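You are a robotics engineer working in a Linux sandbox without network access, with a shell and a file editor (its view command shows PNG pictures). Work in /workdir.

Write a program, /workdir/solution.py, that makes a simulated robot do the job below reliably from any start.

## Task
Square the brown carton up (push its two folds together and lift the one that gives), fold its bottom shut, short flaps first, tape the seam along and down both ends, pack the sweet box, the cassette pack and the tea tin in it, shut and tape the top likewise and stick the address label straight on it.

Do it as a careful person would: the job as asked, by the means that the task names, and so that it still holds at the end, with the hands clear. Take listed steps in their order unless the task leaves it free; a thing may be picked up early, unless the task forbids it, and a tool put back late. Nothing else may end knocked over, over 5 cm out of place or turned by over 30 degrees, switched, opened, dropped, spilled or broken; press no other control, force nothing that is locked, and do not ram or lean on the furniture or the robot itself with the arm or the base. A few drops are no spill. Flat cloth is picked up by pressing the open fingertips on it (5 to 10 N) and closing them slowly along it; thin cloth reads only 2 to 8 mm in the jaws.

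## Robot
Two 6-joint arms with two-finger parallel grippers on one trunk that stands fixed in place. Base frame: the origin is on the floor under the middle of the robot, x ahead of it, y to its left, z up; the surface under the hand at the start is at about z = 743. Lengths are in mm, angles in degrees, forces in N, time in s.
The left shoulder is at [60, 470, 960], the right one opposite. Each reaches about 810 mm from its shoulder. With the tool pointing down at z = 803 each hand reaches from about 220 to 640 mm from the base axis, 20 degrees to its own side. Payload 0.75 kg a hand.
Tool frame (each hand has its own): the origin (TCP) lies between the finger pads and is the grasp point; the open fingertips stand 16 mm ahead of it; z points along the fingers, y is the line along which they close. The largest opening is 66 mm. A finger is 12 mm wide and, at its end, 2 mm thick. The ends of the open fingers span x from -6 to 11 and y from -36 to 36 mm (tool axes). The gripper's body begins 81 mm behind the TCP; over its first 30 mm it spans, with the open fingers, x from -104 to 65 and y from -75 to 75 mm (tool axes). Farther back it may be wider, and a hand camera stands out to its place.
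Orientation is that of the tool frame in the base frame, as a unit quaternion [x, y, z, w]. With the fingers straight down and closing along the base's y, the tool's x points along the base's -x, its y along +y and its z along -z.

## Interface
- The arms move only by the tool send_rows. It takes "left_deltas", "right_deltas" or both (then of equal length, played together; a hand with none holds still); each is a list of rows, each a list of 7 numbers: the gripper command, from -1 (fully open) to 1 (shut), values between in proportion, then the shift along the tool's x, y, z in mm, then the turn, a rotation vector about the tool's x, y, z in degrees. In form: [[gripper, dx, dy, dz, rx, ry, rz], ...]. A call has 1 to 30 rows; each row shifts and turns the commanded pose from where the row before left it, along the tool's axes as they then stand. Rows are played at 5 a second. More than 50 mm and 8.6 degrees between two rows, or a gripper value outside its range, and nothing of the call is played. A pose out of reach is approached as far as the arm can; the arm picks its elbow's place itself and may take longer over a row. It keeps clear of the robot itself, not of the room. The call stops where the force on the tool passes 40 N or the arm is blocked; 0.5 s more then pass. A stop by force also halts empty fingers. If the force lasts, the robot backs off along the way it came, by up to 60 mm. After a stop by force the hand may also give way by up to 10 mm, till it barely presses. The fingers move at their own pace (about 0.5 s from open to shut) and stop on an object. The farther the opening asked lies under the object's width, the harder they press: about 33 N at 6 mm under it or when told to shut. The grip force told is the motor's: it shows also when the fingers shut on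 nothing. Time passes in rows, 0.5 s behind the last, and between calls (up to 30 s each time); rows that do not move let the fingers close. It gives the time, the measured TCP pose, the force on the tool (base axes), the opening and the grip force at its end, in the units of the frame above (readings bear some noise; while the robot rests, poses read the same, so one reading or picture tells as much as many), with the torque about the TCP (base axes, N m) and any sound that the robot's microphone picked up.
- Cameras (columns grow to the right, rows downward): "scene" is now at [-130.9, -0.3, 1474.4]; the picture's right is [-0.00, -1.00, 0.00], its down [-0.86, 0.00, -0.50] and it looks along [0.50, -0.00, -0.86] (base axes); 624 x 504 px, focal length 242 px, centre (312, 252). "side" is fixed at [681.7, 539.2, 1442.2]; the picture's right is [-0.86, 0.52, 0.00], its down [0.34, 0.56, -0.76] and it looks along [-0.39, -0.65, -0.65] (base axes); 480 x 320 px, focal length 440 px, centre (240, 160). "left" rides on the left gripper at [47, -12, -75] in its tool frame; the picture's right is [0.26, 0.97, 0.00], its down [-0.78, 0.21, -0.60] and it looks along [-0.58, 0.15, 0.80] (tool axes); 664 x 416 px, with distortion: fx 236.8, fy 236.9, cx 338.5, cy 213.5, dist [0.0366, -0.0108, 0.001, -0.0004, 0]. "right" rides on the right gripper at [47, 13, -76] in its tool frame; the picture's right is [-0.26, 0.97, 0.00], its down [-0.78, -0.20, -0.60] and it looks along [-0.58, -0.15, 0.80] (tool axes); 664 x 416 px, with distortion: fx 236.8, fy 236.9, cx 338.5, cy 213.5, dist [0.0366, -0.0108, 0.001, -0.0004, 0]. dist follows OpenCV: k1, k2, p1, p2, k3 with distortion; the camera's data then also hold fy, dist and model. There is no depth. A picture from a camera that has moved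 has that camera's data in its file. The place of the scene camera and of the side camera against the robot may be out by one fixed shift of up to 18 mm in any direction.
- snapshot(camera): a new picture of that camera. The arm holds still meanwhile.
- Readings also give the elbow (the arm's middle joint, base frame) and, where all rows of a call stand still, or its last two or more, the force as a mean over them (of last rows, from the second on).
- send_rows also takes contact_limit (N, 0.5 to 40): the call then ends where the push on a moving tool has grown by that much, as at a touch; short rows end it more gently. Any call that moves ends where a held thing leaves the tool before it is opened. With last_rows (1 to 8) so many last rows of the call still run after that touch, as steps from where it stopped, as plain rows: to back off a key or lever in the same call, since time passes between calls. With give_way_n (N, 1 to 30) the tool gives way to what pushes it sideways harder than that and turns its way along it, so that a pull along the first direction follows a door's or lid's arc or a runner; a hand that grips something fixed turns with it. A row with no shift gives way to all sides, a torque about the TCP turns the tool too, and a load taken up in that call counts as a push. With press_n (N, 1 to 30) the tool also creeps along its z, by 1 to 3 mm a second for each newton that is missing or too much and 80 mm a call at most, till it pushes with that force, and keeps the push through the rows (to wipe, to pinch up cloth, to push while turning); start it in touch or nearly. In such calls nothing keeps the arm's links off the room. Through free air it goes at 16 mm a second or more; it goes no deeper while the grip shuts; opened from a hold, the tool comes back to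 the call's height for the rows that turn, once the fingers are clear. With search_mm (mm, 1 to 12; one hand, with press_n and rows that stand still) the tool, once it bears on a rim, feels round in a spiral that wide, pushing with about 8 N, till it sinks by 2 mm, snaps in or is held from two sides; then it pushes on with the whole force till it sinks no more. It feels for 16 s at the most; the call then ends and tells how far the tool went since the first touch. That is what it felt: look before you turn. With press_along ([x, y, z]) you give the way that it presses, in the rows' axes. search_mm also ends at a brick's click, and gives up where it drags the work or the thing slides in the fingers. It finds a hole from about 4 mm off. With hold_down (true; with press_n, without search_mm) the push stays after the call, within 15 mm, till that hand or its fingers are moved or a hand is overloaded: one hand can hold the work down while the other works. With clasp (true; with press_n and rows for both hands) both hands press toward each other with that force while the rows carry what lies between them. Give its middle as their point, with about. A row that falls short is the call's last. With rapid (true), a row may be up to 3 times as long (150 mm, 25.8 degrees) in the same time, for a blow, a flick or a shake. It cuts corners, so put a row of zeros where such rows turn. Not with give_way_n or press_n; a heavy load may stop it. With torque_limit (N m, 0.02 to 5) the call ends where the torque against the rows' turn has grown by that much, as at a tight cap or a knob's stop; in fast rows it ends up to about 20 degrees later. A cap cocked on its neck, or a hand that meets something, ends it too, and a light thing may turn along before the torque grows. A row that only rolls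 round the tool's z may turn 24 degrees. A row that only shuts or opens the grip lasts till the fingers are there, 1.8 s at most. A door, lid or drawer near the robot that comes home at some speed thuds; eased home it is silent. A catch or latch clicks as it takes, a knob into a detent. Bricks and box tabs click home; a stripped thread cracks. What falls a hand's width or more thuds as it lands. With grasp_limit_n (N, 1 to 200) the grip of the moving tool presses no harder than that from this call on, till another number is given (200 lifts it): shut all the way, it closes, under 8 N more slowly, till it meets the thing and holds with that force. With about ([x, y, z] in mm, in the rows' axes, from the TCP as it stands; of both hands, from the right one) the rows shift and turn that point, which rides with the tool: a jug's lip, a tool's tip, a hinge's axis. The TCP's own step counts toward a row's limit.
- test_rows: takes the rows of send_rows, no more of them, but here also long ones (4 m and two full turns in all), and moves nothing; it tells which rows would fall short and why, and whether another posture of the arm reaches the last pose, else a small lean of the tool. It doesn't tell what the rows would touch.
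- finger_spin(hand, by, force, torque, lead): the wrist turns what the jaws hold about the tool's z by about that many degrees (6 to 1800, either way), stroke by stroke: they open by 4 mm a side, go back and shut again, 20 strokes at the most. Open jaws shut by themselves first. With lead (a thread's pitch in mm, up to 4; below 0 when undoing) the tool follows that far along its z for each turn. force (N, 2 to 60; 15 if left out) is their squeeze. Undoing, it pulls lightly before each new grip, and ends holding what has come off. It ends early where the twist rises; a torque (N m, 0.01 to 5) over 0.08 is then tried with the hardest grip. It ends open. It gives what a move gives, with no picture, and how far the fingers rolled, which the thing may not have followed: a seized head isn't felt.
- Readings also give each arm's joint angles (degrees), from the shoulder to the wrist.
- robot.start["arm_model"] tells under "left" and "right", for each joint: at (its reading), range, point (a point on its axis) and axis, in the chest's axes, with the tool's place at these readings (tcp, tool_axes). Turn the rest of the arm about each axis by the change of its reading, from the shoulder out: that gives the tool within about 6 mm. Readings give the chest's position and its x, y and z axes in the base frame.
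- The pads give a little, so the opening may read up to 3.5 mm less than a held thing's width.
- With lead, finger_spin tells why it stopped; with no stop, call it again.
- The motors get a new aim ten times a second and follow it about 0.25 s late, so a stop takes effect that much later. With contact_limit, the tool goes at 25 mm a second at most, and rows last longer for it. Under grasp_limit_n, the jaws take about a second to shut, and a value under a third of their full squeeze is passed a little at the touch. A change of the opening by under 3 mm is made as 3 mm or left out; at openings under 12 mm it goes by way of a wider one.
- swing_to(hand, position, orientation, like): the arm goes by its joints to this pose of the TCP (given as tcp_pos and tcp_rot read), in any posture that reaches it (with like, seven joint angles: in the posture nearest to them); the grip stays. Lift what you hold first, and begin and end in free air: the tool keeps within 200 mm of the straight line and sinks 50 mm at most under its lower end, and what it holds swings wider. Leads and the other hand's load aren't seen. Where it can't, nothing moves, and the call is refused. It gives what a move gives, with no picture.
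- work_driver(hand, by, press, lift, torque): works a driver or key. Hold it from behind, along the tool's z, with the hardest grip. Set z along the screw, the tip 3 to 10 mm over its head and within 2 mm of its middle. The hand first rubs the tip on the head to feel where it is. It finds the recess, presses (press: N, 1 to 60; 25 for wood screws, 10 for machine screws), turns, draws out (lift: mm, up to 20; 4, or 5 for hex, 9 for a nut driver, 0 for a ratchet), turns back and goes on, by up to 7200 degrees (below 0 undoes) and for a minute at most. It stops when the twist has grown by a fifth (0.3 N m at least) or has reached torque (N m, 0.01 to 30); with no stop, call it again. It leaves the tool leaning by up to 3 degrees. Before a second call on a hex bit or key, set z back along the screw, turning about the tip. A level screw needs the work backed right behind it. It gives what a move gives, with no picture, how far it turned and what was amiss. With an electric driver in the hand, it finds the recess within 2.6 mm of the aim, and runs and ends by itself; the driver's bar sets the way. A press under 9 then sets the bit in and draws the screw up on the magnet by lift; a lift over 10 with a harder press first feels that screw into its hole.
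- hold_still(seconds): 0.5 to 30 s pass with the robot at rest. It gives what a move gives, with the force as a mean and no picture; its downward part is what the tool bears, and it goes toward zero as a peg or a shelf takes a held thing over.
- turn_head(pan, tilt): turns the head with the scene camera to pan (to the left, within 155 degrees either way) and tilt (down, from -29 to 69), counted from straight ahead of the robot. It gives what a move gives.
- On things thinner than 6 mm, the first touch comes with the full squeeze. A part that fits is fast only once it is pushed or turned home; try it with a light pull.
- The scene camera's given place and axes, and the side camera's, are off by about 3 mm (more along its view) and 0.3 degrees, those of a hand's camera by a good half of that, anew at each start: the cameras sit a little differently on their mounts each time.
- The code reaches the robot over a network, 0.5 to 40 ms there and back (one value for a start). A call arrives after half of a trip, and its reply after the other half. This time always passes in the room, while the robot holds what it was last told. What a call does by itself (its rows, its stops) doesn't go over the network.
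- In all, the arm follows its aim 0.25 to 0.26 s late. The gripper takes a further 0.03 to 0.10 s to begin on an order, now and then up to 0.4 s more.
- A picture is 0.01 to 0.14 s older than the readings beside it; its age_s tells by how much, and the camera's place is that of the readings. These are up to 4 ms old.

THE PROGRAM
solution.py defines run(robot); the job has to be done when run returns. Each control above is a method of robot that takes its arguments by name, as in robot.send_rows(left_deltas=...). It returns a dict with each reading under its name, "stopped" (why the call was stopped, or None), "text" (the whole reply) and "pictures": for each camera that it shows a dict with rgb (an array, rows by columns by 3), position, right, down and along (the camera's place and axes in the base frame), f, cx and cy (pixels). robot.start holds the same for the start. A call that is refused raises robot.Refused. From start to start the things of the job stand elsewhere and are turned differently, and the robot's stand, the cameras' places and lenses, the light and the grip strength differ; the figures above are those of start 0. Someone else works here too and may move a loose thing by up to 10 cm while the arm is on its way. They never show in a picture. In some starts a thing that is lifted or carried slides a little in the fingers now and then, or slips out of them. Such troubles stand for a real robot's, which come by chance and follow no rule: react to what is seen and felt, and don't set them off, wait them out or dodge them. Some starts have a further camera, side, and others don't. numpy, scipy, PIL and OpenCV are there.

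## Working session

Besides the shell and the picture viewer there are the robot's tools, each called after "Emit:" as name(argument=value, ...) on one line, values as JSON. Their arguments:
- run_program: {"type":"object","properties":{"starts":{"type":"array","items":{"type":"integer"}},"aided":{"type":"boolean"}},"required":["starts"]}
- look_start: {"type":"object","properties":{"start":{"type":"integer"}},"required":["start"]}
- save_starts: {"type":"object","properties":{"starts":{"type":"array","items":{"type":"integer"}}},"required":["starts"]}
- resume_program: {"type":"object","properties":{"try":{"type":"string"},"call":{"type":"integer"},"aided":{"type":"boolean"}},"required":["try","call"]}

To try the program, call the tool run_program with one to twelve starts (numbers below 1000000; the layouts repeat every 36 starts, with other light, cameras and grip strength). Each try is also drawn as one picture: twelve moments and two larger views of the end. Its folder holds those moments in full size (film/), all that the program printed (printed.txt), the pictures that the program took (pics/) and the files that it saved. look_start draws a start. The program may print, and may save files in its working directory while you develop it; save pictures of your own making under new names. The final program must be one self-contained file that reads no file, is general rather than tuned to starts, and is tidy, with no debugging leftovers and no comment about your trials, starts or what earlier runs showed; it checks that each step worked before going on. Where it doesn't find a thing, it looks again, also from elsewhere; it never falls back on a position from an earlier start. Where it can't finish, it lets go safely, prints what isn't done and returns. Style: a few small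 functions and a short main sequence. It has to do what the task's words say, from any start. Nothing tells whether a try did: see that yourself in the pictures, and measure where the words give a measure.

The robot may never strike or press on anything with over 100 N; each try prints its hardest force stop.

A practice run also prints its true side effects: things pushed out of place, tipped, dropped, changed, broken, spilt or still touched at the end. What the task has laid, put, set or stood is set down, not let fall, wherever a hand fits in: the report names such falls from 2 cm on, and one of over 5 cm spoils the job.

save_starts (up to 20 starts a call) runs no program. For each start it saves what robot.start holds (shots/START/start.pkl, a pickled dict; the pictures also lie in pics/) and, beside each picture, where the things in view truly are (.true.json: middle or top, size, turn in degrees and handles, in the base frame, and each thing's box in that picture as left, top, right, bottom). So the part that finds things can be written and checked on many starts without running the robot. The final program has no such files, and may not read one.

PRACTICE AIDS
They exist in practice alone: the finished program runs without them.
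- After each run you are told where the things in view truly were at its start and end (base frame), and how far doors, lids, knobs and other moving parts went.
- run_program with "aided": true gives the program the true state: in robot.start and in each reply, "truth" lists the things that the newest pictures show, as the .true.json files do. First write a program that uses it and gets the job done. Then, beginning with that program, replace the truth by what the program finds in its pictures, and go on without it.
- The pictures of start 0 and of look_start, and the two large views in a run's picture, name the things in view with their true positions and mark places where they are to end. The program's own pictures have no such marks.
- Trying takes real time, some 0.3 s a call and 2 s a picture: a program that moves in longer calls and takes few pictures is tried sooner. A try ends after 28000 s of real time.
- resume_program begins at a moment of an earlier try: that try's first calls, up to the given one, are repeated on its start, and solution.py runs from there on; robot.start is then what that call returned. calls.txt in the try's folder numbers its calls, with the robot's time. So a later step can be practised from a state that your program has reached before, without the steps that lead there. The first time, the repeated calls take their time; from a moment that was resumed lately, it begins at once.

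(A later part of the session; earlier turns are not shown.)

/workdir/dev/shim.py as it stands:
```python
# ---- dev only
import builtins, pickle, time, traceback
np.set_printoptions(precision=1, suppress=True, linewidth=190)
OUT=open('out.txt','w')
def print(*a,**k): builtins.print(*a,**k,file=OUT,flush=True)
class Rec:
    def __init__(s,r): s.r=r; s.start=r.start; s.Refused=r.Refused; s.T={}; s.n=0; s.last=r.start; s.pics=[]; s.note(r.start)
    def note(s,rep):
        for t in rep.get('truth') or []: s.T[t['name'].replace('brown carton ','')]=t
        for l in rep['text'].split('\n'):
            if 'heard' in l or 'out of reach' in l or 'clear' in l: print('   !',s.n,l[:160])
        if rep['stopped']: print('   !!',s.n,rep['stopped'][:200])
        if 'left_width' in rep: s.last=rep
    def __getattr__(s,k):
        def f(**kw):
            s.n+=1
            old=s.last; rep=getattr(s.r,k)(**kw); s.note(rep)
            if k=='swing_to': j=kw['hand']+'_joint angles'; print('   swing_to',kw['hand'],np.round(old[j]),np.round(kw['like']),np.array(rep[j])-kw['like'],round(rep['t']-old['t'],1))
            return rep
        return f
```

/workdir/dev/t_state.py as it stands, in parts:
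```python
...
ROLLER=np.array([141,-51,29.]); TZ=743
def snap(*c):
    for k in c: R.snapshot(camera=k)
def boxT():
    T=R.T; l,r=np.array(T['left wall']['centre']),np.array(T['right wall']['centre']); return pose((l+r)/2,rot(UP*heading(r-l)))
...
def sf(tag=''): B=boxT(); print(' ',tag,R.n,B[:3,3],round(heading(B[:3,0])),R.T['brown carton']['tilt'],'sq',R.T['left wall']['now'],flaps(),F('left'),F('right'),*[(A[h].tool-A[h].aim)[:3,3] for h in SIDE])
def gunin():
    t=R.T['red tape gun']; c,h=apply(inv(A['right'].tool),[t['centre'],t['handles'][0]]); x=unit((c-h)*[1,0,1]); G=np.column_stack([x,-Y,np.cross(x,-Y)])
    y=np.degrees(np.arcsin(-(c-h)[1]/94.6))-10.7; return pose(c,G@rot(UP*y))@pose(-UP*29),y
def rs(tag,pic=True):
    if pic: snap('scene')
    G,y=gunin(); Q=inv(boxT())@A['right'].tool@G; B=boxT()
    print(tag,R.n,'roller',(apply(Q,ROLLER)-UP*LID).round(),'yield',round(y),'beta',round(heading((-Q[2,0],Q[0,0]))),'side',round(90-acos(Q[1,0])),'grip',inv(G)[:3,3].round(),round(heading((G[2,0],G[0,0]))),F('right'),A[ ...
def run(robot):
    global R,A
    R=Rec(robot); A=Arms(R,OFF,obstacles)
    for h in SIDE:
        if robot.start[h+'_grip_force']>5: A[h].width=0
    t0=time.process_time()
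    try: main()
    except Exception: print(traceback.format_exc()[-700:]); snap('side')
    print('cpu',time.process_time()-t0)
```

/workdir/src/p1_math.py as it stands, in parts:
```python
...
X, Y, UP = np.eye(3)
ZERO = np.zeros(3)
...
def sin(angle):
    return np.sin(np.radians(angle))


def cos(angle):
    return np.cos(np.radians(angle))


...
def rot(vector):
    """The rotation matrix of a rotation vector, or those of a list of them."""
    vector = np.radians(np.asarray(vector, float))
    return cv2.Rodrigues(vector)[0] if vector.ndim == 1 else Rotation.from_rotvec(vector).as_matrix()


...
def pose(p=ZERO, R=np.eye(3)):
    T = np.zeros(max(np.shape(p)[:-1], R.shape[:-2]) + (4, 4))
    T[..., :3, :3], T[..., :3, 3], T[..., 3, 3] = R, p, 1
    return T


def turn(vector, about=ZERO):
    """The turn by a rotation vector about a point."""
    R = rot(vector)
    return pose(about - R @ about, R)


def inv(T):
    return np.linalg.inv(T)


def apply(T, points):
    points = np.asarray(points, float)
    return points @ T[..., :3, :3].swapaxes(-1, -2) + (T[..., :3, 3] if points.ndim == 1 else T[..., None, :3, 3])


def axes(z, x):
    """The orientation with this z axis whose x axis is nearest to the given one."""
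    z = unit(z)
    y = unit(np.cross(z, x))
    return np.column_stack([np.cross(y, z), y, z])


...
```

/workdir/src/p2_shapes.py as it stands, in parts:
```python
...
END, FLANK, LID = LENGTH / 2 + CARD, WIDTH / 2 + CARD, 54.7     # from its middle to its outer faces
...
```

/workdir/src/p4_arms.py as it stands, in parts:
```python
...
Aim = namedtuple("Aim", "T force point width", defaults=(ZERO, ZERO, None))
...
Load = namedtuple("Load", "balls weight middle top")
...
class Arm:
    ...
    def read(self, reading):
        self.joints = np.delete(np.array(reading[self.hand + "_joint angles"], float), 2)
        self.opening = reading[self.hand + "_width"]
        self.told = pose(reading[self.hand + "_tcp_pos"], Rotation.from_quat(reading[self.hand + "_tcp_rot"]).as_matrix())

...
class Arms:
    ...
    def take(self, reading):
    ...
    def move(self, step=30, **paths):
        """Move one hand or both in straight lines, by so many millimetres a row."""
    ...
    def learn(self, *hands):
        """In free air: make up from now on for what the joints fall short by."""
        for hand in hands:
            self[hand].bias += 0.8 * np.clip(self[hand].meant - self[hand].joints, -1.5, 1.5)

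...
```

Emit:
resume_program(try="035_start11", call=82, aided=true)

```text
start 11: the program ran to its end; ended at 192 s after 31 calls; force stops 0; side effects: carton back bottom is still touched; carton front bottom is still touched; pc gun is still touched; picture: runs/043_start11/film.png
truly, at the start (base frame, mm): brown carton middle [380.0, 9.0, 745.0], turned -91.0 degrees; sweet box middle [442.0, 231.0, 761.0], turned -141.0 degrees; brown carton inside top [333.0, 9.0, 821.0], turned -91.0 degrees; cassette pack middle [306.0, 297.0, 778.0], turned -71.0 degrees; tea tin middle [585.0, 190.0, 778.0], turned 13.0 degrees; address label middle [552.0, 307.0, 818.0], turned -89.0 degrees; brown carton front bottom flap middle [289.0, 10.0, 745.0], turned to 0.0 degrees (shut 90.0, open 0.0); label feeder middle [590.0, 308.0, 780.0], turned -89.0 degrees; brown carton left bottom flap middle [293.0, 45.0, 751.0], turned to 0.0 degrees (shut 90.0, open 0.0); brown carton back bottom flap middle [287.0, -140.0, 754.0], turned to 0.0 degrees (shut 90.0, open 0.0); brown carton left wall middle [381.0, 44.0, 751.0], turned to 2.0 degrees (shut 90.0, open 0.0); brown carton back wall middle [378.0, -141.0, 754.0], turned to 178.0 degrees (shut 90.0, open 0.0); brown carton left top flap middle [468.0, 43.0, 751.0], turned to 0.0 degrees (shut 90.0, open 0.0); brown carton front top flap middle [472.0, 8.0, 745.0], turned to 0.0 degrees (shut 90.0, open 0.0); brown carton back top flap middle [470.0, -142.0, 754.0], turned to 0.0 degrees (shut 90.0, open 0.0)
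truly, at the end (base frame, mm): brown carton middle [336.0, -141.0, 872.0], turned -31.0 degrees; sweet box middle [440.0, 418.0, 761.0], turned -180.0 degrees; brown carton inside top [375.0, -75.0, 919.0], turned -31.0 degrees; cassette pack middle [304.0, 401.0, 778.0], turned -90.0 degrees; tea tin middle [585.0, 190.0, 778.0], turned 13.0 degrees; address label middle [552.0, 307.0, 818.0], turned -89.0 degrees; brown carton left bottom flap middle [314.0, -40.0, 921.0], turned to 90.1 degrees (shut 90.0, open 0.0); brown carton left wall middle [282.0, -19.0, 872.0], turned to 87.4 degrees (shut 90.0, open 0.0); brown carton front bottom flap middle [355.0, -108.0, 925.0], turned to 90.3 degrees (shut 90.0, open 0.0); brown carton back bottom flap middle [400.0, -45.0, 925.0], turned to 90.3 degrees (shut 90.0, open 0.0); red tape gun middle [568.0, -198.0, 1022.0], turned 68.0 degrees; brown carton back wall middle [420.0, -13.0, 872.0], turned to 92.6 degrees (shut 90.0, open 0.0); brown carton right bottom flap middle [442.0, -113.0, 921.0], turned to 90.1 degrees (shut 90.0, open 0.0); brown carton left top flap middle [282.0, -19.0, 784.0], turned to -0.0 degrees (shut 90.0, open 0.0); brown carton front top flap middle [336.0, -141.0, 781.0], turned to 0.8 degrees (shut 90.0, open 0.0); brown carton right wall middle [474.0, -134.0, 872.0], turned to 87.4 degrees (shut 90.0, open 0.0)
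truly, parts that move: brown carton front bottom flap turns from 90 (shut) to 0 (open) degrees: 0 at the start, 0 to 90.3 on the way, 90.3 at the end; brown carton left bottom flap turns from 90 (shut) to 0 (open) degrees: 0 at the start, 0 to 90.2 on the way, 90.1 at the end; brown carton back bottom flap turns from 90 (shut) to 0 (open) degrees: 0 at the start, 0 to 90.3 on the way, 90.3 at the end; brown carton left wall turns from 90 (shut) to 0 (open) degrees: 2 at the start, 2 to 88.8 on the way, 87.4 at the end; brown carton back wall turns from 90 (shut) to 0 (open) degrees: 178 at the start, 91.2 to 178 on the way, 92.6 at the end; brown carton left top flap turns from 90 (shut) to 0 (open) degrees: 0 at the start, 0 to 0 on the way, -0 at the end; brown carton front top flap turns from 90 (shut) to 0 (open) degrees: 0 at the start, 0 to 1.9 on the way, 0.8 at the end; brown carton back top flap turns from 90 (shut) to 0 (open) degrees: 0 at the start, -0.3 to 0.5 on the way, 0.5 at the end
```

```bash
cd /workdir; SKIP='scene\|/000_' ./last 3 0.7 3
```

```text
runs/043_start11
 2 [376. -37. 872.] -46 90 sq 88.8 [44, 90, 42, 89] [ 0. -1. -3.] [ 0. 1. -3.] [0. 0. 0.] [0. 0. 0.]
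left (45, 1) [ 40.3 36.1 133.3 -50.9 -83.3 98.2]
 swing_to left [ 40. 19. 0. 88. 28. 24. -35.] [ 40. 17. 0. 109. -5. -21. 21.] [-0. 2.3 0. -0.3 -0.5 0.9 0.5] 1.6
right (30, -1) [ 13.5 54.2 81.5 89.4 90.6 134.3]
 turned 12 [378. -77.5 872. ] -31 90 sq 87.4 [44, 90, 42, 89] [ 3. -3. -6.] [-9. -2. 3.] [ 1.9 0.4 -5.9] [-0.3 2.7 -1.2]
[ 4.6 24.7 138.7 145. 25.3 14.8]
 18 [378. -77.5 872. ] -31 90 sq 87.4 [44, 90, 42, 89] [-2. 6. -1.] [-3. -0. 2.] [-0.3 0.8 -5.9] [-1.7 2.8 -0.3]
grip 21 roller [ 352. -80. -156.] yield -1 beta 90 side 57 grip [-66. -17. 23.] 50 [-4. -2. 3.] 21.8 box [378. -78.] -31 [44, 42]
lift 23 roller [353. -79. -47.] yield 0 beta 92 side 58 grip [-67. -16. 23.] 39 [ 4. 1. -7.] 21.8 box [378. -78.] -31 [44, 42]
 24 [378. -77.5 872. ] -31 90 sq 87.4 [44, 90, 42, 89] [-2. 6. -3.] [ 4. 1. -7.] [-0.3 0.8 -5.9] [-0.7 0.4 0.9]
 25 [378. -76.5 872. ] -31 90 sq 87.4 [90, 90, 90, 90] [ 0. -3. 22.] [ 4. 0. -9.] [ 1.4 -2.8 5.1] [-0.9 0.2 0.7]
[ 24.1 21. 65.2 24.9 61.6 -40.6]
near 28 roller [175. -5. -45.] yield 0 beta 0 side 1 grip [-69. -21. 20.] 40 [ 0. -0. -2.] 21.8 box [378. -76.] -31 [90, 90]
 28 [378. -76.5 872. ] -31 90 sq 87.4 [90, 90, 90, 90] [ 1. -3. 23.] [ 0. -0. -2.] [ 0.5 -3.1 4.7] [ 5.1 -9. 6.2]
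cpu 1.0049166500000002
(1392, 582)
```

View /workdir/v/a.png

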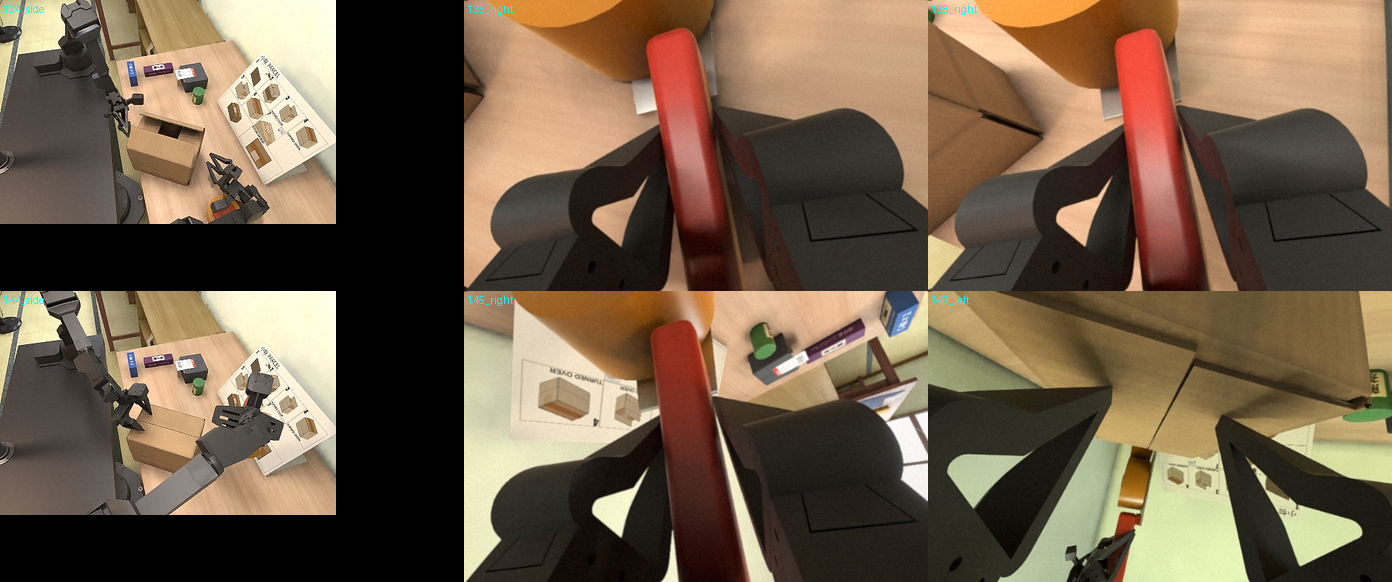

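```bash
cd /workdir; tail -3 runs/043_start11/calls.txt | cut -c1-150; cat > dev/e_2.py <<'E'
TIP=np.array([2,0,16.])
def main():
    snap('scene','side'); G=gunin()[0]; B=boxT(); r=A['right']
    r.load=Load(np.zeros((0,4)),5,apply(G,(20,0,29)),G[:3,2])
    hold=lambda z,f=0:Aim(B@pose((-70,0,LID+z),axes((sin(40),0,-cos(40)),-X))@pose(-TIP),-UP*f)
    def at(s,z,beta,tw=0,f=ZERO):
        return Aim(B@pose((s,0,LID+z),axes(-Y,(sin(beta),0,-cos(beta))))@pose(-ROLLER)@turn(-UP*tw,inv(G)[:3,3])@inv(G),B[:3,:3]@f,apply(G,ROLLER))
    A.move(15,right=[at(140,-55,0)]); A.learn('right'); rs('near')
    A.move(5,right=[at(126,-55,0)]); rs('touch',0)
    A.move(5,right=[at(126,-55,0,12,-X*4.5)]); rs('press',0)
    for z,b in((-40,2),(-25,6),(-10,12),(0,15),(4,15),(8,15),(12,15)): A.move(5,right=[at(126,z,b,12,-X*4.5+UP*1.5)]); rs(z,0)
    snap('left')
    A.move(5,right=[at(95,12.5,10,0,-UP*8-X*3)]); rs('top',0)
    A.move(10,right=[at(50,12.5,5,0,-UP*8-X*3)]); rs('top'); snap('left','side')
    side=lambda z,f=0,s=-20:Aim(B@pose((s,56,LID+z),rot(UP*-55)@axes((sin(58),0,-cos(58)),-X))@pose(-TIP),-UP*f,TIP,0)
    A.move(15,left=[hold(40),side(30),side(0),side(0,15)]); rs('moved'); sf(); snap('left','side')
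    for s,b in((0,15),(-60,30),(-105,40)): A.move(10,right=[at(s,12.5,b,0,-UP*8-X*3)]); rs('top',0)
    snap('side')
    for a,b in((0,42),(30,48),(60,54),(90,60)): n=np.array([-sin(a),0,cos(a)]); A.move(5,right=[at(-113.5+12.5*n[0],12.5*n[2],b,0,-n*7)]); rs(a,0)
    for z in(-25,-55): A.move(6,right=[at(-126,z,60,0,X*7-UP*2)]); rs(z,0)
    snap('side','scene')
E
./mk2 dev/e_2.py
```

```text
111 191.8 s snapshot
112 191.8 s snapshot
113 191.8 s snapshot
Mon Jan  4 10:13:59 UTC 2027
```

Emit:
resume_program(try="043_start11", call=113, aided=true)

```text
start 11: the program ran to its end; ended at 212 s after 21 calls; force stops 1, the hardest at 42 N; side effects: carton back bottom is still touched; carton front bottom is still touched; pc gun is still touched; picture: runs/044_start11/film.png
truly, at the start (base frame, mm): brown carton middle [380.0, 9.0, 745.0], turned -91.0 degrees; sweet box middle [442.0, 231.0, 761.0], turned -141.0 degrees; brown carton inside top [333.0, 9.0, 821.0], turned -91.0 degrees; cassette pack middle [306.0, 297.0, 778.0], turned -71.0 degrees; tea tin middle [585.0, 190.0, 778.0], turned 13.0 degrees; address label middle [552.0, 307.0, 818.0], turned -89.0 degrees; brown carton front bottom flap middle [289.0, 10.0, 745.0], turned to 0.0 degrees (shut 90.0, open 0.0); label feeder middle [590.0, 308.0, 780.0], turned -89.0 degrees; brown carton left bottom flap middle [293.0, 45.0, 751.0], turned to 0.0 degrees (shut 90.0, open 0.0); brown carton back bottom flap middle [287.0, -140.0, 754.0], turned to 0.0 degrees (shut 90.0, open 0.0); brown carton left wall middle [381.0, 44.0, 751.0], turned to 2.0 degrees (shut 90.0, open 0.0); brown carton back wall middle [378.0, -141.0, 754.0], turned to 178.0 degrees (shut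 90.0, open 0.0); brown carton left top flap middle [468.0, 43.0, 751.0], turned to 0.0 degrees (shut 90.0, open 0.0); brown carton front top flap middle [472.0, 8.0, 745.0], turned to 0.0 degrees (shut 90.0, open 0.0); brown carton back top flap middle [470.0, -142.0, 754.0], turned to 0.0 degrees (shut 90.0, open 0.0)
truly, at the end (base frame, mm): brown carton middle [364.0, -104.0, 871.0], turned -43.0 degrees; sweet box middle [440.0, 418.0, 761.0], turned -180.0 degrees; brown carton inside top [417.0, -47.0, 917.0], turned -43.0 degrees; cassette pack middle [304.0, 401.0, 778.0], turned -90.0 degrees; tea tin middle [585.0, 190.0, 778.0], turned 13.0 degrees; address label middle [552.0, 307.0, 818.0], turned -89.0 degrees; brown carton left bottom flap middle [364.0, 0.0, 914.0], turned to 97.5 degrees (shut 90.0, open 0.0); brown carton front bottom flap middle [391.0, -76.0, 923.0], turned to 90.5 degrees (shut 90.0, open 0.0); brown carton back bottom flap middle [448.0, -23.0, 923.0], turned to 89.3 degrees (shut 90.0, open 0.0); brown carton left wall middle [337.0, 26.0, 870.0], turned to 87.6 degrees (shut 90.0, open 0.0); red tape gun middle [441.0, -122.0, 1081.0], turned -72.0 degrees; brown carton back wall middle [473.0, 4.0, 869.0], turned to 92.4 degrees (shut 90.0, open 0.0); brown carton right bottom flap middle [474.0, -98.0, 918.0], turned to 92.1 degrees (shut 90.0, open 0.0); brown carton left top flap middle [335.0, 25.0, 783.0], turned to -0.8 degrees (shut 90.0, open 0.0); brown carton right wall middle [501.0, -126.0, 870.0], turned to 87.6 degrees (shut 90.0, open 0.0); brown carton front top flap middle [360.0, -109.0, 780.0], turned to -8.0 degrees (shut 90.0, open 0.0)
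truly, parts that move: brown carton front bottom flap turns from 90 (shut) to 0 (open) degrees: 0 at the start, 0 to 90.5 on the way, 90.5 at the end; brown carton left bottom flap turns from 90 (shut) to 0 (open) degrees: 0 at the start, 0 to 97.5 on the way, 97.5 at the end; brown carton back bottom flap turns from 90 (shut) to 0 (open) degrees: 0 at the start, 0 to 90.3 on the way, 89.3 at the end; brown carton left wall turns from 90 (shut) to 0 (open) degrees: 2 at the start, 2 to 88.8 on the way, 87.6 at the end; brown carton back wall turns from 90 (shut) to 0 (open) degrees: 178 at the start, 91.2 to 178 on the way, 92.4 at the end; brown carton left top flap turns from 90 (shut) to 0 (open) degrees: 0 at the start, -0.8 to 0 on the way, -0.8 at the end; brown carton front top flap turns from 90 (shut) to 0 (open) degrees: 0 at the start, -8 to 1.9 on the way, -8 at the end; brown carton back top flap turns from 90 (shut) to 0 (open) degrees: 0 at the start, -0.3 to 0.5 on the way, 0.5 at the end
```

```bash
cd /workdir; SKIP='scene\|/000_' ./last 3 0.7 3
```

```text
runs/044_start11
near 4 roller [138. 2. -60.] yield -1 beta -1 side 0 grip [-69. -22. 19.] 40 [ 8. 4. -2.] 21.8 box [378. -76.] -31 [90, 90]
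touch 5 roller [126. -1. -55.] yield -1 beta -1 side 0 grip [-68. -22. 19.] 40 [ 8. 4. -2.] 21.8 box [378. -76.] -31 [90, 90]
 ! 6 heard: rip
press 6 roller [125. -6. -49.] yield 9 beta -1 side -1 grip [-70. -23. 20.] 42 [-0. -6. -7.] 25.5 box [378. -76.] -31 [90, 90]
-40 7 roller [126. -6. -39.] yield 10 beta 1 side -2 grip [-69. -24. 20.] 42 [ 6. -3. -8.] 25.8 box [378. -76.] -31 [90, 90]
-25 8 roller [126. -9. -26.] yield 10 beta 5 side -2 grip [-71. -23. 19.] 42 [10. -0. -3.] 25.8 box [378. -76.] -31 [90, 90]
-10 9 roller [124. -5. -10.] yield 10 beta 11 side -1 grip [-71. -24. 19.] 42 [12. 2. -2.] 25.8 box [378. -76.] -31 [90, 90]
0 10 roller [114. -6. 8.] yield 9 beta 13 side -1 grip [-70. -24. 20.] 42 [ 6. 2. -0.] 25.6 box [378. -76.] -31 [90, 90]
4 11 roller [95. -7. 13.] yield 5 beta 8 side -2 grip [-71. -23. 19.] 43 [-1. -2. -2.] 23.9 box [378. -76.] -31 [90, 90]
8 12 roller [56. -8. 17.] yield -2 beta 0 side -2 grip [-70. -23. 17.] 43 [-6. -4. -8.] 21.8 box [378. -76.] -31 [90, 90]
12 13 roller [59. -8. 19.] yield -1 beta 0 side -2 grip [-71. -23. 17.] 43 [-6. -4. -8.] 21.8 box [378. -76.] -31 [90, 90]
 ! 15 heard: snap, rip
top 15 roller [ 69. -11. 12.] yield -3 beta 5 side -3 grip [-71. -24. 17.] 43 [4. 5. 8.] 22.0 box [378. -76.] -31 [90, 90]
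 ! 16 heard: rip
top 17 roller [ 38. -11. 13.] yield -2 beta 3 side -3 grip [-70. -23. 17.] 43 [5. 3. 5.] 21.8 box [378. -76.] -31 [90, 90]
 !! 20 stopped in row 24 (left hand): the force on the tool passed its limit at 42 N (the readings are from after the stop); the commanded pose is now the measured one
(); snap(left,side)
 ~~~~~~^^^^^^^^^^^^^^^^^^^^^^^^^^^^^^^^^^^^^^^^^^^^^^^^
 File "solution.py", line 376, in move
 self.play(commands)
 ~~~~~~~~~^^^^^^^^^^
 File "solution.py", line 367, in play
 self.take(self.robot.send_rows(**{hand + "_deltas": r[i:i + 30] for hand, r in rows.items()}))
 ~~~~~~~~~^^^^^^^^^^^^^^^^^^^^^^^^^^^^^^^^^^^^^^^^^^^^^^^^^^^^^^^^^^^^^^^^^^^^^^^^^^^^^^^^^^^^^
 File "solution.py", line 358, in take
 raise (Slipped if "left the tool" in trouble else Failed)(trouble)
<run_path>.Failed: stopped in row 24 (left hand): the force on the tool passed its limit at 42 N (the readings are from after the stop); the commanded pose is now the measured one

cpu 0.13148458000000002
(1392, 582)
```

View /workdir/v/a.png

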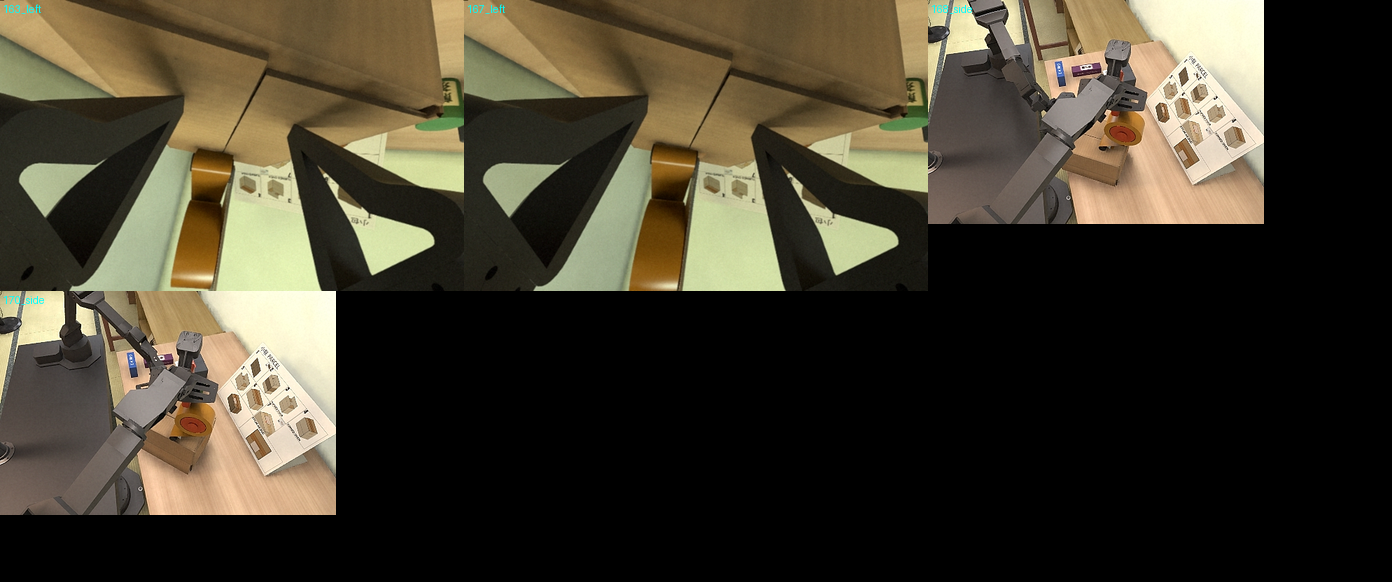

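```bash
cd /workdir
cat > dev/e_2.py <<'E'
TIP=np.array([2,0,16.])
def main():
    snap('scene','side'); G=gunin()[0]; B=boxT(); r=A['right']
    r.load=Load(np.zeros((0,4)),5,apply(G,(20,0,29)),G[:3,2])
    def side(s,v,z,f=0,az=-50,lean=48,w=None): return Aim(B@pose((s,v,LID+z),rot(UP*az)@axes((sin(lean),0,-cos(lean)),-X))@pose(-TIP),-UP*f,TIP,w)
    def at(s,z,beta,tw=0,f=ZERO):
        return Aim(B@pose((s,6,LID+z),axes(-Y,(sin(beta),0,-cos(beta))))@pose(-ROLLER)@turn(-UP*tw,inv(G)[:3,3])@inv(G),B[:3,:3]@f,apply(G,ROLLER))
    A.move(10,left=[side(-70,0,10,0,0,40),side(-60,0,10),side(-60,0,0),side(-60,0,0,15)]); sf(); B=boxT()
    A.move(15,right=[at(140,-55,0)]); A.learn('right'); rs('near')
    A.move(5,right=[at(126,-55,0),at(126,-55,0,12,-X*4.5)]); rs('press',0)
    A.move(5,right=[at(126,z,b,12,-X*4.5+UP*1.5) for z,b in((-40,2),(-25,6),(-10,12),(-2,15))]); rs('up',0)
    A.move(5,right=[at(65,12.5,3,0,-UP*9-X*3)]); rs('top',0)
    A.move(10,right=[at(30,12.5,8,0,-UP*9-X*3)]); rs('top'); snap('left','side')
    A.move(12,left=[side(-60,0,8),side(-45,58,8,0,-55,52,0),side(-45,58,0,0,-55,52),side(-45,58,0,16,-55,52)]); rs('moved'); sf(); snap('left','side')
    for s,b in((0,15),(-60,30),(-105,40)): A.move(10,right=[at(s,12.5,b,0,-UP*8-X*3)]); rs('top',0)
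    snap('side')
    for a,b in((0,42),(30,48),(60,54),(90,60)): n=np.array([-sin(a),0,cos(a)]); A.move(5,right=[at(-113.5+12.5*n[0],12.5*n[2],b,0,-n*7)]); rs(a,0)
    for z in(-25,-55): A.move(6,right=[at(-126,z,60,0,X*7-UP*2)]); rs(z,0)
    snap('side','scene')
E
./mk2 dev/e_2.py
```

```text
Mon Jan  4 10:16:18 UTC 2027
```

Emit:
resume_program(try="043_start11", call=113, aided=true)

```text
start 11: the program ran to its end; ended at 197 s after 4 calls; force stops 1, the hardest at 43 N; side effects: carton back bottom is still touched; carton front bottom is still touched; pc gun is still touched; picture: runs/045_start11/film.png
truly, at the start (base frame, mm): brown carton middle [380.0, 9.0, 745.0], turned -91.0 degrees; sweet box middle [442.0, 231.0, 761.0], turned -141.0 degrees; brown carton inside top [333.0, 9.0, 821.0], turned -91.0 degrees; cassette pack middle [306.0, 297.0, 778.0], turned -71.0 degrees; tea tin middle [585.0, 190.0, 778.0], turned 13.0 degrees; address label middle [552.0, 307.0, 818.0], turned -89.0 degrees; brown carton front bottom flap middle [289.0, 10.0, 745.0], turned to 0.0 degrees (shut 90.0, open 0.0); label feeder middle [590.0, 308.0, 780.0], turned -89.0 degrees; brown carton left bottom flap middle [293.0, 45.0, 751.0], turned to 0.0 degrees (shut 90.0, open 0.0); brown carton back bottom flap middle [287.0, -140.0, 754.0], turned to 0.0 degrees (shut 90.0, open 0.0); brown carton left wall middle [381.0, 44.0, 751.0], turned to 2.0 degrees (shut 90.0, open 0.0); brown carton back wall middle [378.0, -141.0, 754.0], turned to 178.0 degrees (shut 90.0, open 0.0); brown carton left top flap middle [468.0, 43.0, 751.0], turned to 0.0 degrees (shut 90.0, open 0.0); brown carton front top flap middle [472.0, 8.0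, 745.0], turned to 0.0 degrees (shut 90.0, open 0.0); brown carton back top flap middle [470.0, -142.0, 754.0], turned to 0.0 degrees (shut 90.0, open 0.0)
truly, at the end (base frame, mm): brown carton middle [333.0, -142.0, 872.0], turned -32.0 degrees; sweet box middle [440.0, 418.0, 761.0], turned -180.0 degrees; brown carton inside top [374.0, -77.0, 919.0], turned -32.0 degrees; cassette pack middle [304.0, 401.0, 778.0], turned -90.0 degrees; tea tin middle [585.0, 190.0, 778.0], turned 13.0 degrees; address label middle [552.0, 307.0, 818.0], turned -89.0 degrees; brown carton left bottom flap middle [313.0, -41.0, 921.0], turned to 90.1 degrees (shut 90.0, open 0.0); brown carton back bottom flap middle [400.0, -48.0, 925.0], turned to 89.8 degrees (shut 90.0, open 0.0); brown carton front bottom flap middle [353.0, -110.0, 925.0], turned to 89.7 degrees (shut 90.0, open 0.0); brown carton left wall middle [282.0, -19.0, 872.0], turned to 87.4 degrees (shut 90.0, open 0.0); red tape gun middle [567.0, -198.0, 1022.0], turned 77.0 degrees; brown carton back wall middle [420.0, -16.0, 872.0], turned to 92.6 degrees (shut 90.0, open 0.0); brown carton right bottom flap middle [439.0, -117.0, 921.0], turned to 90.1 degrees (shut 90.0, open 0.0); brown carton left top flap middle [282.0, -19.0, 784.0], turned to -0.0 degrees (shut 90.0, open 0.0); brown carton right wall middle [471.0, -139.0, 872.0], turned to 87.4 degrees (shut 90.0, open 0.0); brown carton front top flap middle [333.0, -141.0, 781.0], turned to 1.8 degrees (shut 90.0, open 0.0)
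truly, parts that move: brown carton front bottom flap turns from 90 (shut) to 0 (open) degrees: 0 at the start, 0 to 90.3 on the way, 89.7 at the end; brown carton left bottom flap turns from 90 (shut) to 0 (open) degrees: 0 at the start, 0 to 90.1 on the way, 90.1 at the end; brown carton back bottom flap turns from 90 (shut) to 0 (open) degrees: 0 at the start, 0 to 90.3 on the way, 89.8 at the end; brown carton left wall turns from 90 (shut) to 0 (open) degrees: 2 at the start, 2 to 87.4 on the way, 87.4 at the end; brown carton back wall turns from 90 (shut) to 0 (open) degrees: 178 at the start, 92.6 to 178 on the way, 92.6 at the end; brown carton left top flap turns from 90 (shut) to 0 (open) degrees: 0 at the start, 0 to 0 on the way, -0 at the end; brown carton front top flap turns from 90 (shut) to 0 (open) degrees: 0 at the start, 0 to 1.8 on the way, 1.8 at the end; brown carton back top flap turns from 90 (shut) to 0 (open) degrees: 0 at the start, 0 to 0 on the way, 0 at the end
```

```bash
cd /workdir; SKIP='scene\|/000_' ./last 3 0.7 3
```

```text
runs/045_start11
 !! 3 stopped in row 22 (left hand): the force on the tool passed its limit at 43 N (the readings are from after the stop); the commanded pose is now the measured one
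~~~^^^^^^^^^^^^^^^^^^^^^^^^^^^^^^^^^^^^^^^^^^^^^^^^^^^^^^^^^^^^^^^^^^^^^^^^^^^^^^^
 File "solution.py", line 376, in move
 self.play(commands)
 ~~~~~~~~~^^^^^^^^^^
 File "solution.py", line 367, in play
 self.take(self.robot.send_rows(**{hand + "_deltas": r[i:i + 30] for hand, r in rows.items()}))
 ~~~~~~~~~^^^^^^^^^^^^^^^^^^^^^^^^^^^^^^^^^^^^^^^^^^^^^^^^^^^^^^^^^^^^^^^^^^^^^^^^^^^^^^^^^^^^^
 File "solution.py", line 358, in take
 raise (Slipped if "left the tool" in trouble else Failed)(trouble)
<run_path>.Failed: stopped in row 22 (left hand): the force on the tool passed its limit at 43 N (the readings are from after the stop); the commanded pose is now the measured one

cpu 0.033387399999999956
(1008, 224)
```

View /workdir/v/a.png

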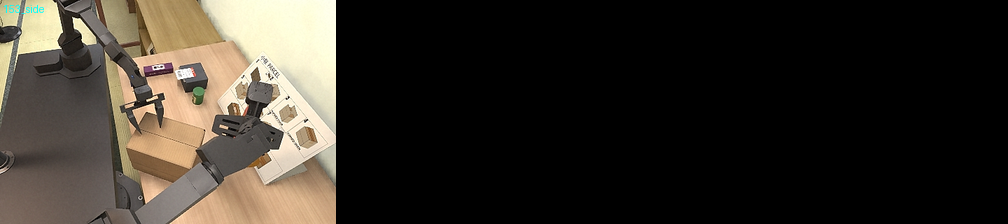

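```bash
cd /workdir; python3 - <<'E'
s=open('dev/t_state.py').read()
s=s.replace("A[h].width=0\n","A[h].width=0\n        A.take(R.swing_to(hand=h,position=R.last[h+'_tcp_pos'],orientation=R.last[h+'_tcp_rot'],like=R.last[h+'_joint angles']))\n")
open('dev/t_state.py','w').write(s)
E
sed -i 's/^TIP=.*/TIP=np.array([9,0,16.])/' dev/e_2.py; sed -i 's/format_exc()\[-700:\]/format_exc()[-300:]/' dev/t_state.py; ./mk2 dev/e_2.py
```

```text
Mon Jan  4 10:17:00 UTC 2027
```

Emit:
resume_program(try="043_start11", call=113, aided=true)

```text
start 11: the program ran to its end; ended at 229 s after 30 calls; force stops 0; side effects: carton back bottom is still touched; pc gun is still touched; picture: runs/046_start11/film.png
truly, at the start (base frame, mm): brown carton middle [380.0, 9.0, 745.0], turned -91.0 degrees; sweet box middle [442.0, 231.0, 761.0], turned -141.0 degrees; brown carton inside top [333.0, 9.0, 821.0], turned -91.0 degrees; cassette pack middle [306.0, 297.0, 778.0], turned -71.0 degrees; tea tin middle [585.0, 190.0, 778.0], turned 13.0 degrees; address label middle [552.0, 307.0, 818.0], turned -89.0 degrees; brown carton front bottom flap middle [289.0, 10.0, 745.0], turned to 0.0 degrees (shut 90.0, open 0.0); label feeder middle [590.0, 308.0, 780.0], turned -89.0 degrees; brown carton left bottom flap middle [293.0, 45.0, 751.0], turned to 0.0 degrees (shut 90.0, open 0.0); brown carton back bottom flap middle [287.0, -140.0, 754.0], turned to 0.0 degrees (shut 90.0, open 0.0); brown carton left wall middle [381.0, 44.0, 751.0], turned to 2.0 degrees (shut 90.0, open 0.0); brown carton back wall middle [378.0, -141.0, 754.0], turned to 178.0 degrees (shut 90.0, open 0.0); brown carton left top flap middle [468.0, 43.0, 751.0], turned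 to 0.0 degrees (shut 90.0, open 0.0); brown carton front top flap middle [472.0, 8.0, 745.0], turned to 0.0 degrees (shut 90.0, open 0.0); brown carton back top flap middle [470.0, -142.0, 754.0], turned to 0.0 degrees (shut 90.0, open 0.0)
truly, at the end (base frame, mm): brown carton middle [333.0, -140.0, 872.0], turned -33.0 degrees; sweet box middle [440.0, 418.0, 761.0], turned -180.0 degrees; cassette pack middle [304.0, 401.0, 778.0], turned -90.0 degrees; tea tin middle [585.0, 190.0, 778.0], turned 13.0 degrees; address label middle [552.0, 307.0, 818.0], turned -89.0 degrees; brown carton back bottom flap middle [401.0, -46.0, 925.0], turned to 90.3 degrees (shut 90.0, open 0.0); brown carton left bottom flap middle [315.0, -38.0, 921.0], turned to 90.0 degrees (shut 90.0, open 0.0); brown carton back wall middle [422.0, -15.0, 872.0], turned to 92.3 degrees (shut 90.0, open 0.0); red tape gun middle [188.0, 21.0, 975.0], turned -48.0 degrees; brown carton left wall middle [284.0, -16.0, 872.0], turned to 87.7 degrees (shut 90.0, open 0.0); brown carton front bottom flap middle [350.0, -114.0, 948.0], turned to 53.3 degrees (shut 90.0, open 0.0); brown carton right bottom flap middle [440.0, -116.0, 921.0], turned to 90.0 degrees (shut 90.0, open 0.0); brown carton back top flap middle [421.0, -16.0, 781.0], turned to 2.7 degrees (shut 90.0, open 0.0); brown carton left top flap middle [284.0, -16.0, 784.0], turned to -0.0 degrees (shut 90.0, open 0.0); brown carton right wall middle [471.0, -139.0, 872.0], turned to 87.7 degrees (shut 90.0, open 0.0); brown carton front top flap middle [333.0, -140.0, 781.0], turned to -0.4 degrees (shut 90.0, open 0.0)
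truly, parts that move: brown carton front bottom flap turns from 90 (shut) to 0 (open) degrees: 0 at the start, 0 to 90.3 on the way, 53.3 at the end; brown carton left bottom flap turns from 90 (shut) to 0 (open) degrees: 0 at the start, 0 to 90.2 on the way, 90 at the end; brown carton back bottom flap turns from 90 (shut) to 0 (open) degrees: 0 at the start, 0 to 90.3 on the way, 90.3 at the end; brown carton left wall turns from 90 (shut) to 0 (open) degrees: 2 at the start, 2 to 87.7 on the way, 87.7 at the end; brown carton back wall turns from 90 (shut) to 0 (open) degrees: 178 at the start, 92.3 to 178 on the way, 92.3 at the end; brown carton left top flap turns from 90 (shut) to 0 (open) degrees: 0 at the start, 0 to 0 on the way, -0 at the end; brown carton front top flap turns from 90 (shut) to 0 (open) degrees: 0 at the start, -0.4 to 2.4 on the way, -0.4 at the end; brown carton back top flap turns from 90 (shut) to 0 (open) degrees: 0 at the start, -0.4 to 2.7 on the way, 2.7 at the end
```

```bash
cd /workdir; SKIP='scene\|/000_' ./last 3 0.7 3
```

```text
runs/046_start11
 swing_to left [ 72. 25. 0. 86. -38. 41. 64.] [ 72. 25. 0. 86. -38. 41. 64.] [ 0. 0. 0. 0. -0.2 0.1 0. ] 0.9
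 swing_to right [ 24. 21. 0. 65. 23. 61. -42.] [ 24. 21. 0. 65. 23. 61. -42.] [ 0. 0.7 0. 0.2 -0.2 0.1 0. ] 0.7
 5 [378.5 -78. 872. ] -31 90 sq 87.4 [90, 90, 90, 90] [ 1. -1. 27.] [ 1. 1. -2.] [ 1.5 -1.1 0.2] [ 0.7 -0.2 -9.5]
near 7 roller [138. 3. -71.] yield -1 beta -1 side -1 grip [-69. -22. 20.] 40 [ 9. 4. -2.] 21.8 box [378. -78.] -31 [90, 90]
 ! 8 heard: rip
press 8 roller [125. -2. -54.] yield 9 beta 0 side -2 grip [-69. -23. 20.] 42 [-2. -6. -7.] 25.6 box [378. -78.] -31 [90, 90]
up 9 roller [127. -1. -6.] yield 10 beta 14 side -2 grip [-72. -24. 19.] 42 [12. 2. -1.] 25.9 box [378. -78.] -31 [90, 90]
top 10 roller [124. -10. -1.] yield 11 beta 16 side -4 grip [-72. -23. 20.] 42 [ 4. -5. -6.] 26.3 box [378. -78.] -31 [90, 90]
 ! 11 heard: snap
top 12 roller [ -0. -64. 16.] yield -7 beta 1 side -20 grip [-73. -22. 18.] 59 [ 4. 5. -2.] 22.5 box [375. -79.] -33 [90, 90]
moved 16 roller [ -1. -73. 22.] yield -6 beta 1 side -24 grip [-72. -25. 18.] 63 [4. 4. 2.] 22.5 box [374. -80.] -33 [77, 90]
 16 [374.5 -80.5 872. ] -33 90 sq 87.4 [77, 90, 90, 90] [ 0. 1. 27.] [4. 4. 2.] [ 2.1 -0.6 -0.2] [ -6.4 5.7 -11.4]
top 19 roller [-26. -94. 20.] yield -4 beta 10 side -29 grip [-72. -24. 19.] 67 [ 4. 4. -1.] 21.8 box [376. -78.] -33 [54, 90]
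top 20 roller [-91. -99. 14.] yield -2 beta 26 side -28 grip [-72. -24. 19.] 67 [ 0. -7. -7.] 21.8 box [376. -78.] -33 [54, 90]
top 21 roller [-137. -46. -17.] yield -5 beta 32 side -10 grip [-73. -26. 15.] 49 [ 2. -7. -7.] 22.1 box [378. -78.] -33 [55, 90]
0 23 roller [-135. -45. -12.] yield -5 beta 36 side -10 grip [-74. -26. 15.] 50 [ 0. -8. -7.] 22.0 box [378. -78.] -33 [53, 90]
30 24 roller [-129. -42. -12.] yield -5 beta 42 side -10 grip [-74. -26. 16.] 49 [ 2. -8. -6.] 22.0 box [378. -78.] -33 [53, 90]
60 25 roller [-129. -45. -13.] yield -7 beta 48 side -11 grip [-75. -25. 15.] 51 [-0. -8. -5.] 22.3 box [378. -78.] -33 [53, 90]
90 26 roller [-131. -47. -16.] yield -8 beta 53 side -11 grip [-75. -24. 15.] 53 [ 0. -6. -4.] 22.5 box [378. -78.] -33 [53, 90]
-25 27 roller [-130. -49. -42.] yield -8 beta 54 side -12 grip [-75. -24. 14.] 52 [-1. 2. -2.] 22.5 box [378. -78.] -33 [53, 90]
-55 28 roller [-132. -51. -75.] yield -8 beta 54 side -12 grip [-74. -24. 14.] 53 [-1. 1. -3.] 22.5 box [378. -78.] -33 [53, 90]
cpu 0.21780025
(1392, 582)
```

View /workdir/v/a.png

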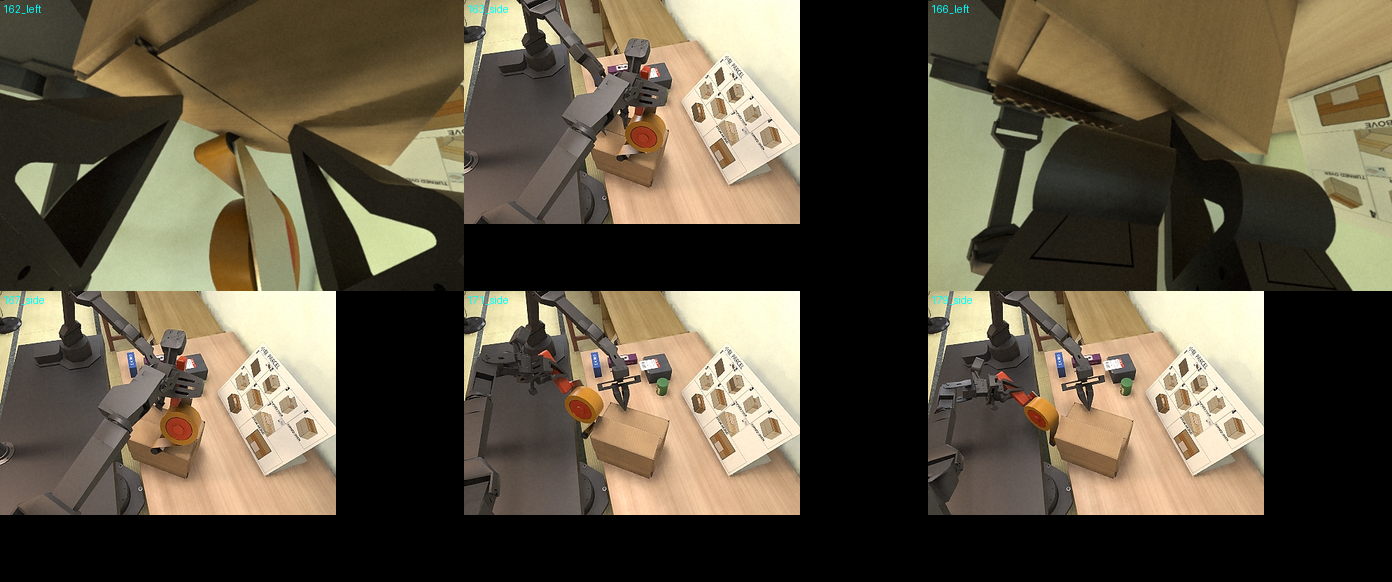

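```bash
cd /workdir; cat > dev/e_2.py <<'E'
TIP=np.array([9,0,16.])
def main():
    snap('scene','side'); G=gunin()[0]; B=boxT(); r=A['right']
    r.load=Load(np.zeros((0,4)),5,apply(G,(20,0,29)),G[:3,2])
    def side(s,v,z,f=0,az=-50,lean=48,w=None): return Aim(B@pose((s,v,LID+z),rot(UP*az)@axes((sin(lean),0,-cos(lean)),-X))@pose(-TIP),-UP*f,TIP,w)
    def at(s,z,a,beta,tw=0,N=0):
        n=np.array([-sin(a),0,cos(a)]); t=np.array([-cos(a),0,-sin(a)])
        return Aim(B@pose((s,0,LID+z)+n*12.5,axes(-Y,(sin(beta),0,-cos(beta)))@rot(Y*3))@pose(-ROLLER)@turn(-UP*tw,inv(G)[:3,3])@inv(G),B[:3,:3]@(.35*t-n)*N,apply(G,ROLLER))
    A.move(10,left=[side(-70,0,10,0,0,40),side(-60,0,10),side(-60,0,0),side(-60,0,0,12)]); sf(); B=boxT()
    A.move(15,right=[at(150,-55,-90,14)]); A.learn('right'); A.move(15,right=[at(128,-55,-90,14)]); A.learn('right'); rs('near'); print(r.bias)
    def go(step,*L): A.move(step,right=[at(*l) for l in L]); rs(L[-1],0); print('       e',(inv(B)@r.tool-inv(B)@r.aim)[:3,3])
    go(5,(END,-55,-90,14),(END,-55,-90,14,11,4.5)); go(5,(END,-15,-90,18,11,4.5)); go(5,(END,-2,-90,24,11,4.5))
    go(4,(END,-2,-45,26,11,5)); go(4,(END,-2,0,28,10,6)); go(8,(80,-2,0,30,9,7)); go(10,(30,-2,0,30,9,7)); snap('left','side')
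    A.move(12,left=[side(-60,0,8),side(-45,58,8,0,-55,52,0),side(-45,58,0,0,-55,52),side(-45,58,0,14,-55,52)]); rs('moved'); sf(); snap('left','side')
    go(10,(-40,-2,0,42,8,6)); go(10,(-100,-2,0,58,7,5.5)); snap('side')
    for l in((0,60,6,5.5),(30,62,4,7),(60,64,0,12),(90,64,-5,10)): go(4,(-END,0,*l))
    go(5,(-END,-20,90,63,-11,7)); go(5,(-END,-55,90,62,-12,7))
    snap('side','scene')
E
./mk2 dev/e_2.py
```

```text
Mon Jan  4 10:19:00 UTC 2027
```

Emit:
resume_program(try="043_start11", call=113, aided=true)

```text
start 11: the program ran to its end; ended at 230 s after 32 calls; force stops 0; side effects: carton back bottom is still touched; pc gun is still touched; picture: runs/047_start11/film.png
truly, at the start (base frame, mm): brown carton middle [380.0, 9.0, 745.0], turned -91.0 degrees; sweet box middle [442.0, 231.0, 761.0], turned -141.0 degrees; brown carton inside top [333.0, 9.0, 821.0], turned -91.0 degrees; cassette pack middle [306.0, 297.0, 778.0], turned -71.0 degrees; tea tin middle [585.0, 190.0, 778.0], turned 13.0 degrees; address label middle [552.0, 307.0, 818.0], turned -89.0 degrees; brown carton front bottom flap middle [289.0, 10.0, 745.0], turned to 0.0 degrees (shut 90.0, open 0.0); label feeder middle [590.0, 308.0, 780.0], turned -89.0 degrees; brown carton left bottom flap middle [293.0, 45.0, 751.0], turned to 0.0 degrees (shut 90.0, open 0.0); brown carton back bottom flap middle [287.0, -140.0, 754.0], turned to 0.0 degrees (shut 90.0, open 0.0); brown carton left wall middle [381.0, 44.0, 751.0], turned to 2.0 degrees (shut 90.0, open 0.0); brown carton back wall middle [378.0, -141.0, 754.0], turned to 178.0 degrees (shut 90.0, open 0.0); brown carton left top flap middle [468.0, 43.0, 751.0], turned to 0.0 degrees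 (shut 90.0, open 0.0); brown carton front top flap middle [472.0, 8.0, 745.0], turned to 0.0 degrees (shut 90.0, open 0.0); brown carton back top flap middle [470.0, -142.0, 754.0], turned to 0.0 degrees (shut 90.0, open 0.0)
truly, at the end (base frame, mm): brown carton middle [344.0, -147.0, 872.0], turned -31.0 degrees; sweet box middle [440.0, 418.0, 761.0], turned -180.0 degrees; cassette pack middle [304.0, 401.0, 778.0], turned -90.0 degrees; tea tin middle [585.0, 190.0, 778.0], turned 13.0 degrees; address label middle [552.0, 307.0, 818.0], turned -89.0 degrees; brown carton back bottom flap middle [401.0, -46.0, 925.0], turned to 90.3 degrees (shut 90.0, open 0.0); brown carton left bottom flap middle [320.0, -41.0, 921.0], turned to 90.1 degrees (shut 90.0, open 0.0); brown carton back wall middle [421.0, -14.0, 872.0], turned to 88.7 degrees (shut 90.0, open 0.0); red tape gun middle [174.0, 17.0, 976.0], turned -38.0 degrees; brown carton left wall middle [287.0, -22.0, 872.0], turned to 91.3 degrees (shut 90.0, open 0.0); brown carton front bottom flap middle [360.0, -121.0, 948.0], turned to 53.3 degrees (shut 90.0, open 0.0); brown carton right bottom flap middle [445.0, -119.0, 921.0], turned to 90.1 degrees (shut 90.0, open 0.0); brown carton back top flap middle [421.0, -14.0, 780.0], turned to 0.4 degrees (shut 90.0, open 0.0); brown carton left top flap middle [287.0, -22.0, 784.0], turned to -0.0 degrees (shut 90.0, open 0.0); brown carton right wall middle [478.0, -138.0, 872.0], turned to 91.3 degrees (shut 90.0, open 0.0); brown carton front top flap middle [344.0, -146.0, 781.0], turned to 0.9 degrees (shut 90.0, open 0.0)
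truly, parts that move: brown carton front bottom flap turns from 90 (shut) to 0 (open) degrees: 0 at the start, 0 to 90.4 on the way, 53.3 at the end; brown carton left bottom flap turns from 90 (shut) to 0 (open) degrees: 0 at the start, 0 to 90.4 on the way, 90.1 at the end; brown carton back bottom flap turns from 90 (shut) to 0 (open) degrees: 0 at the start, 0 to 90.3 on the way, 90.3 at the end; brown carton left wall turns from 90 (shut) to 0 (open) degrees: 2 at the start, 2 to 91.3 on the way, 91.3 at the end; brown carton back wall turns from 90 (shut) to 0 (open) degrees: 178 at the start, 88.7 to 178 on the way, 88.7 at the end; brown carton left top flap turns from 90 (shut) to 0 (open) degrees: 0 at the start, 0 to 0 on the way, -0 at the end; brown carton front top flap turns from 90 (shut) to 0 (open) degrees: 0 at the start, 0 to 2.4 on the way, 0.9 at the end; brown carton back top flap turns from 90 (shut) to 0 (open) degrees: 0 at the start, 0 to 0.4 on the way, 0.4 at the end
```

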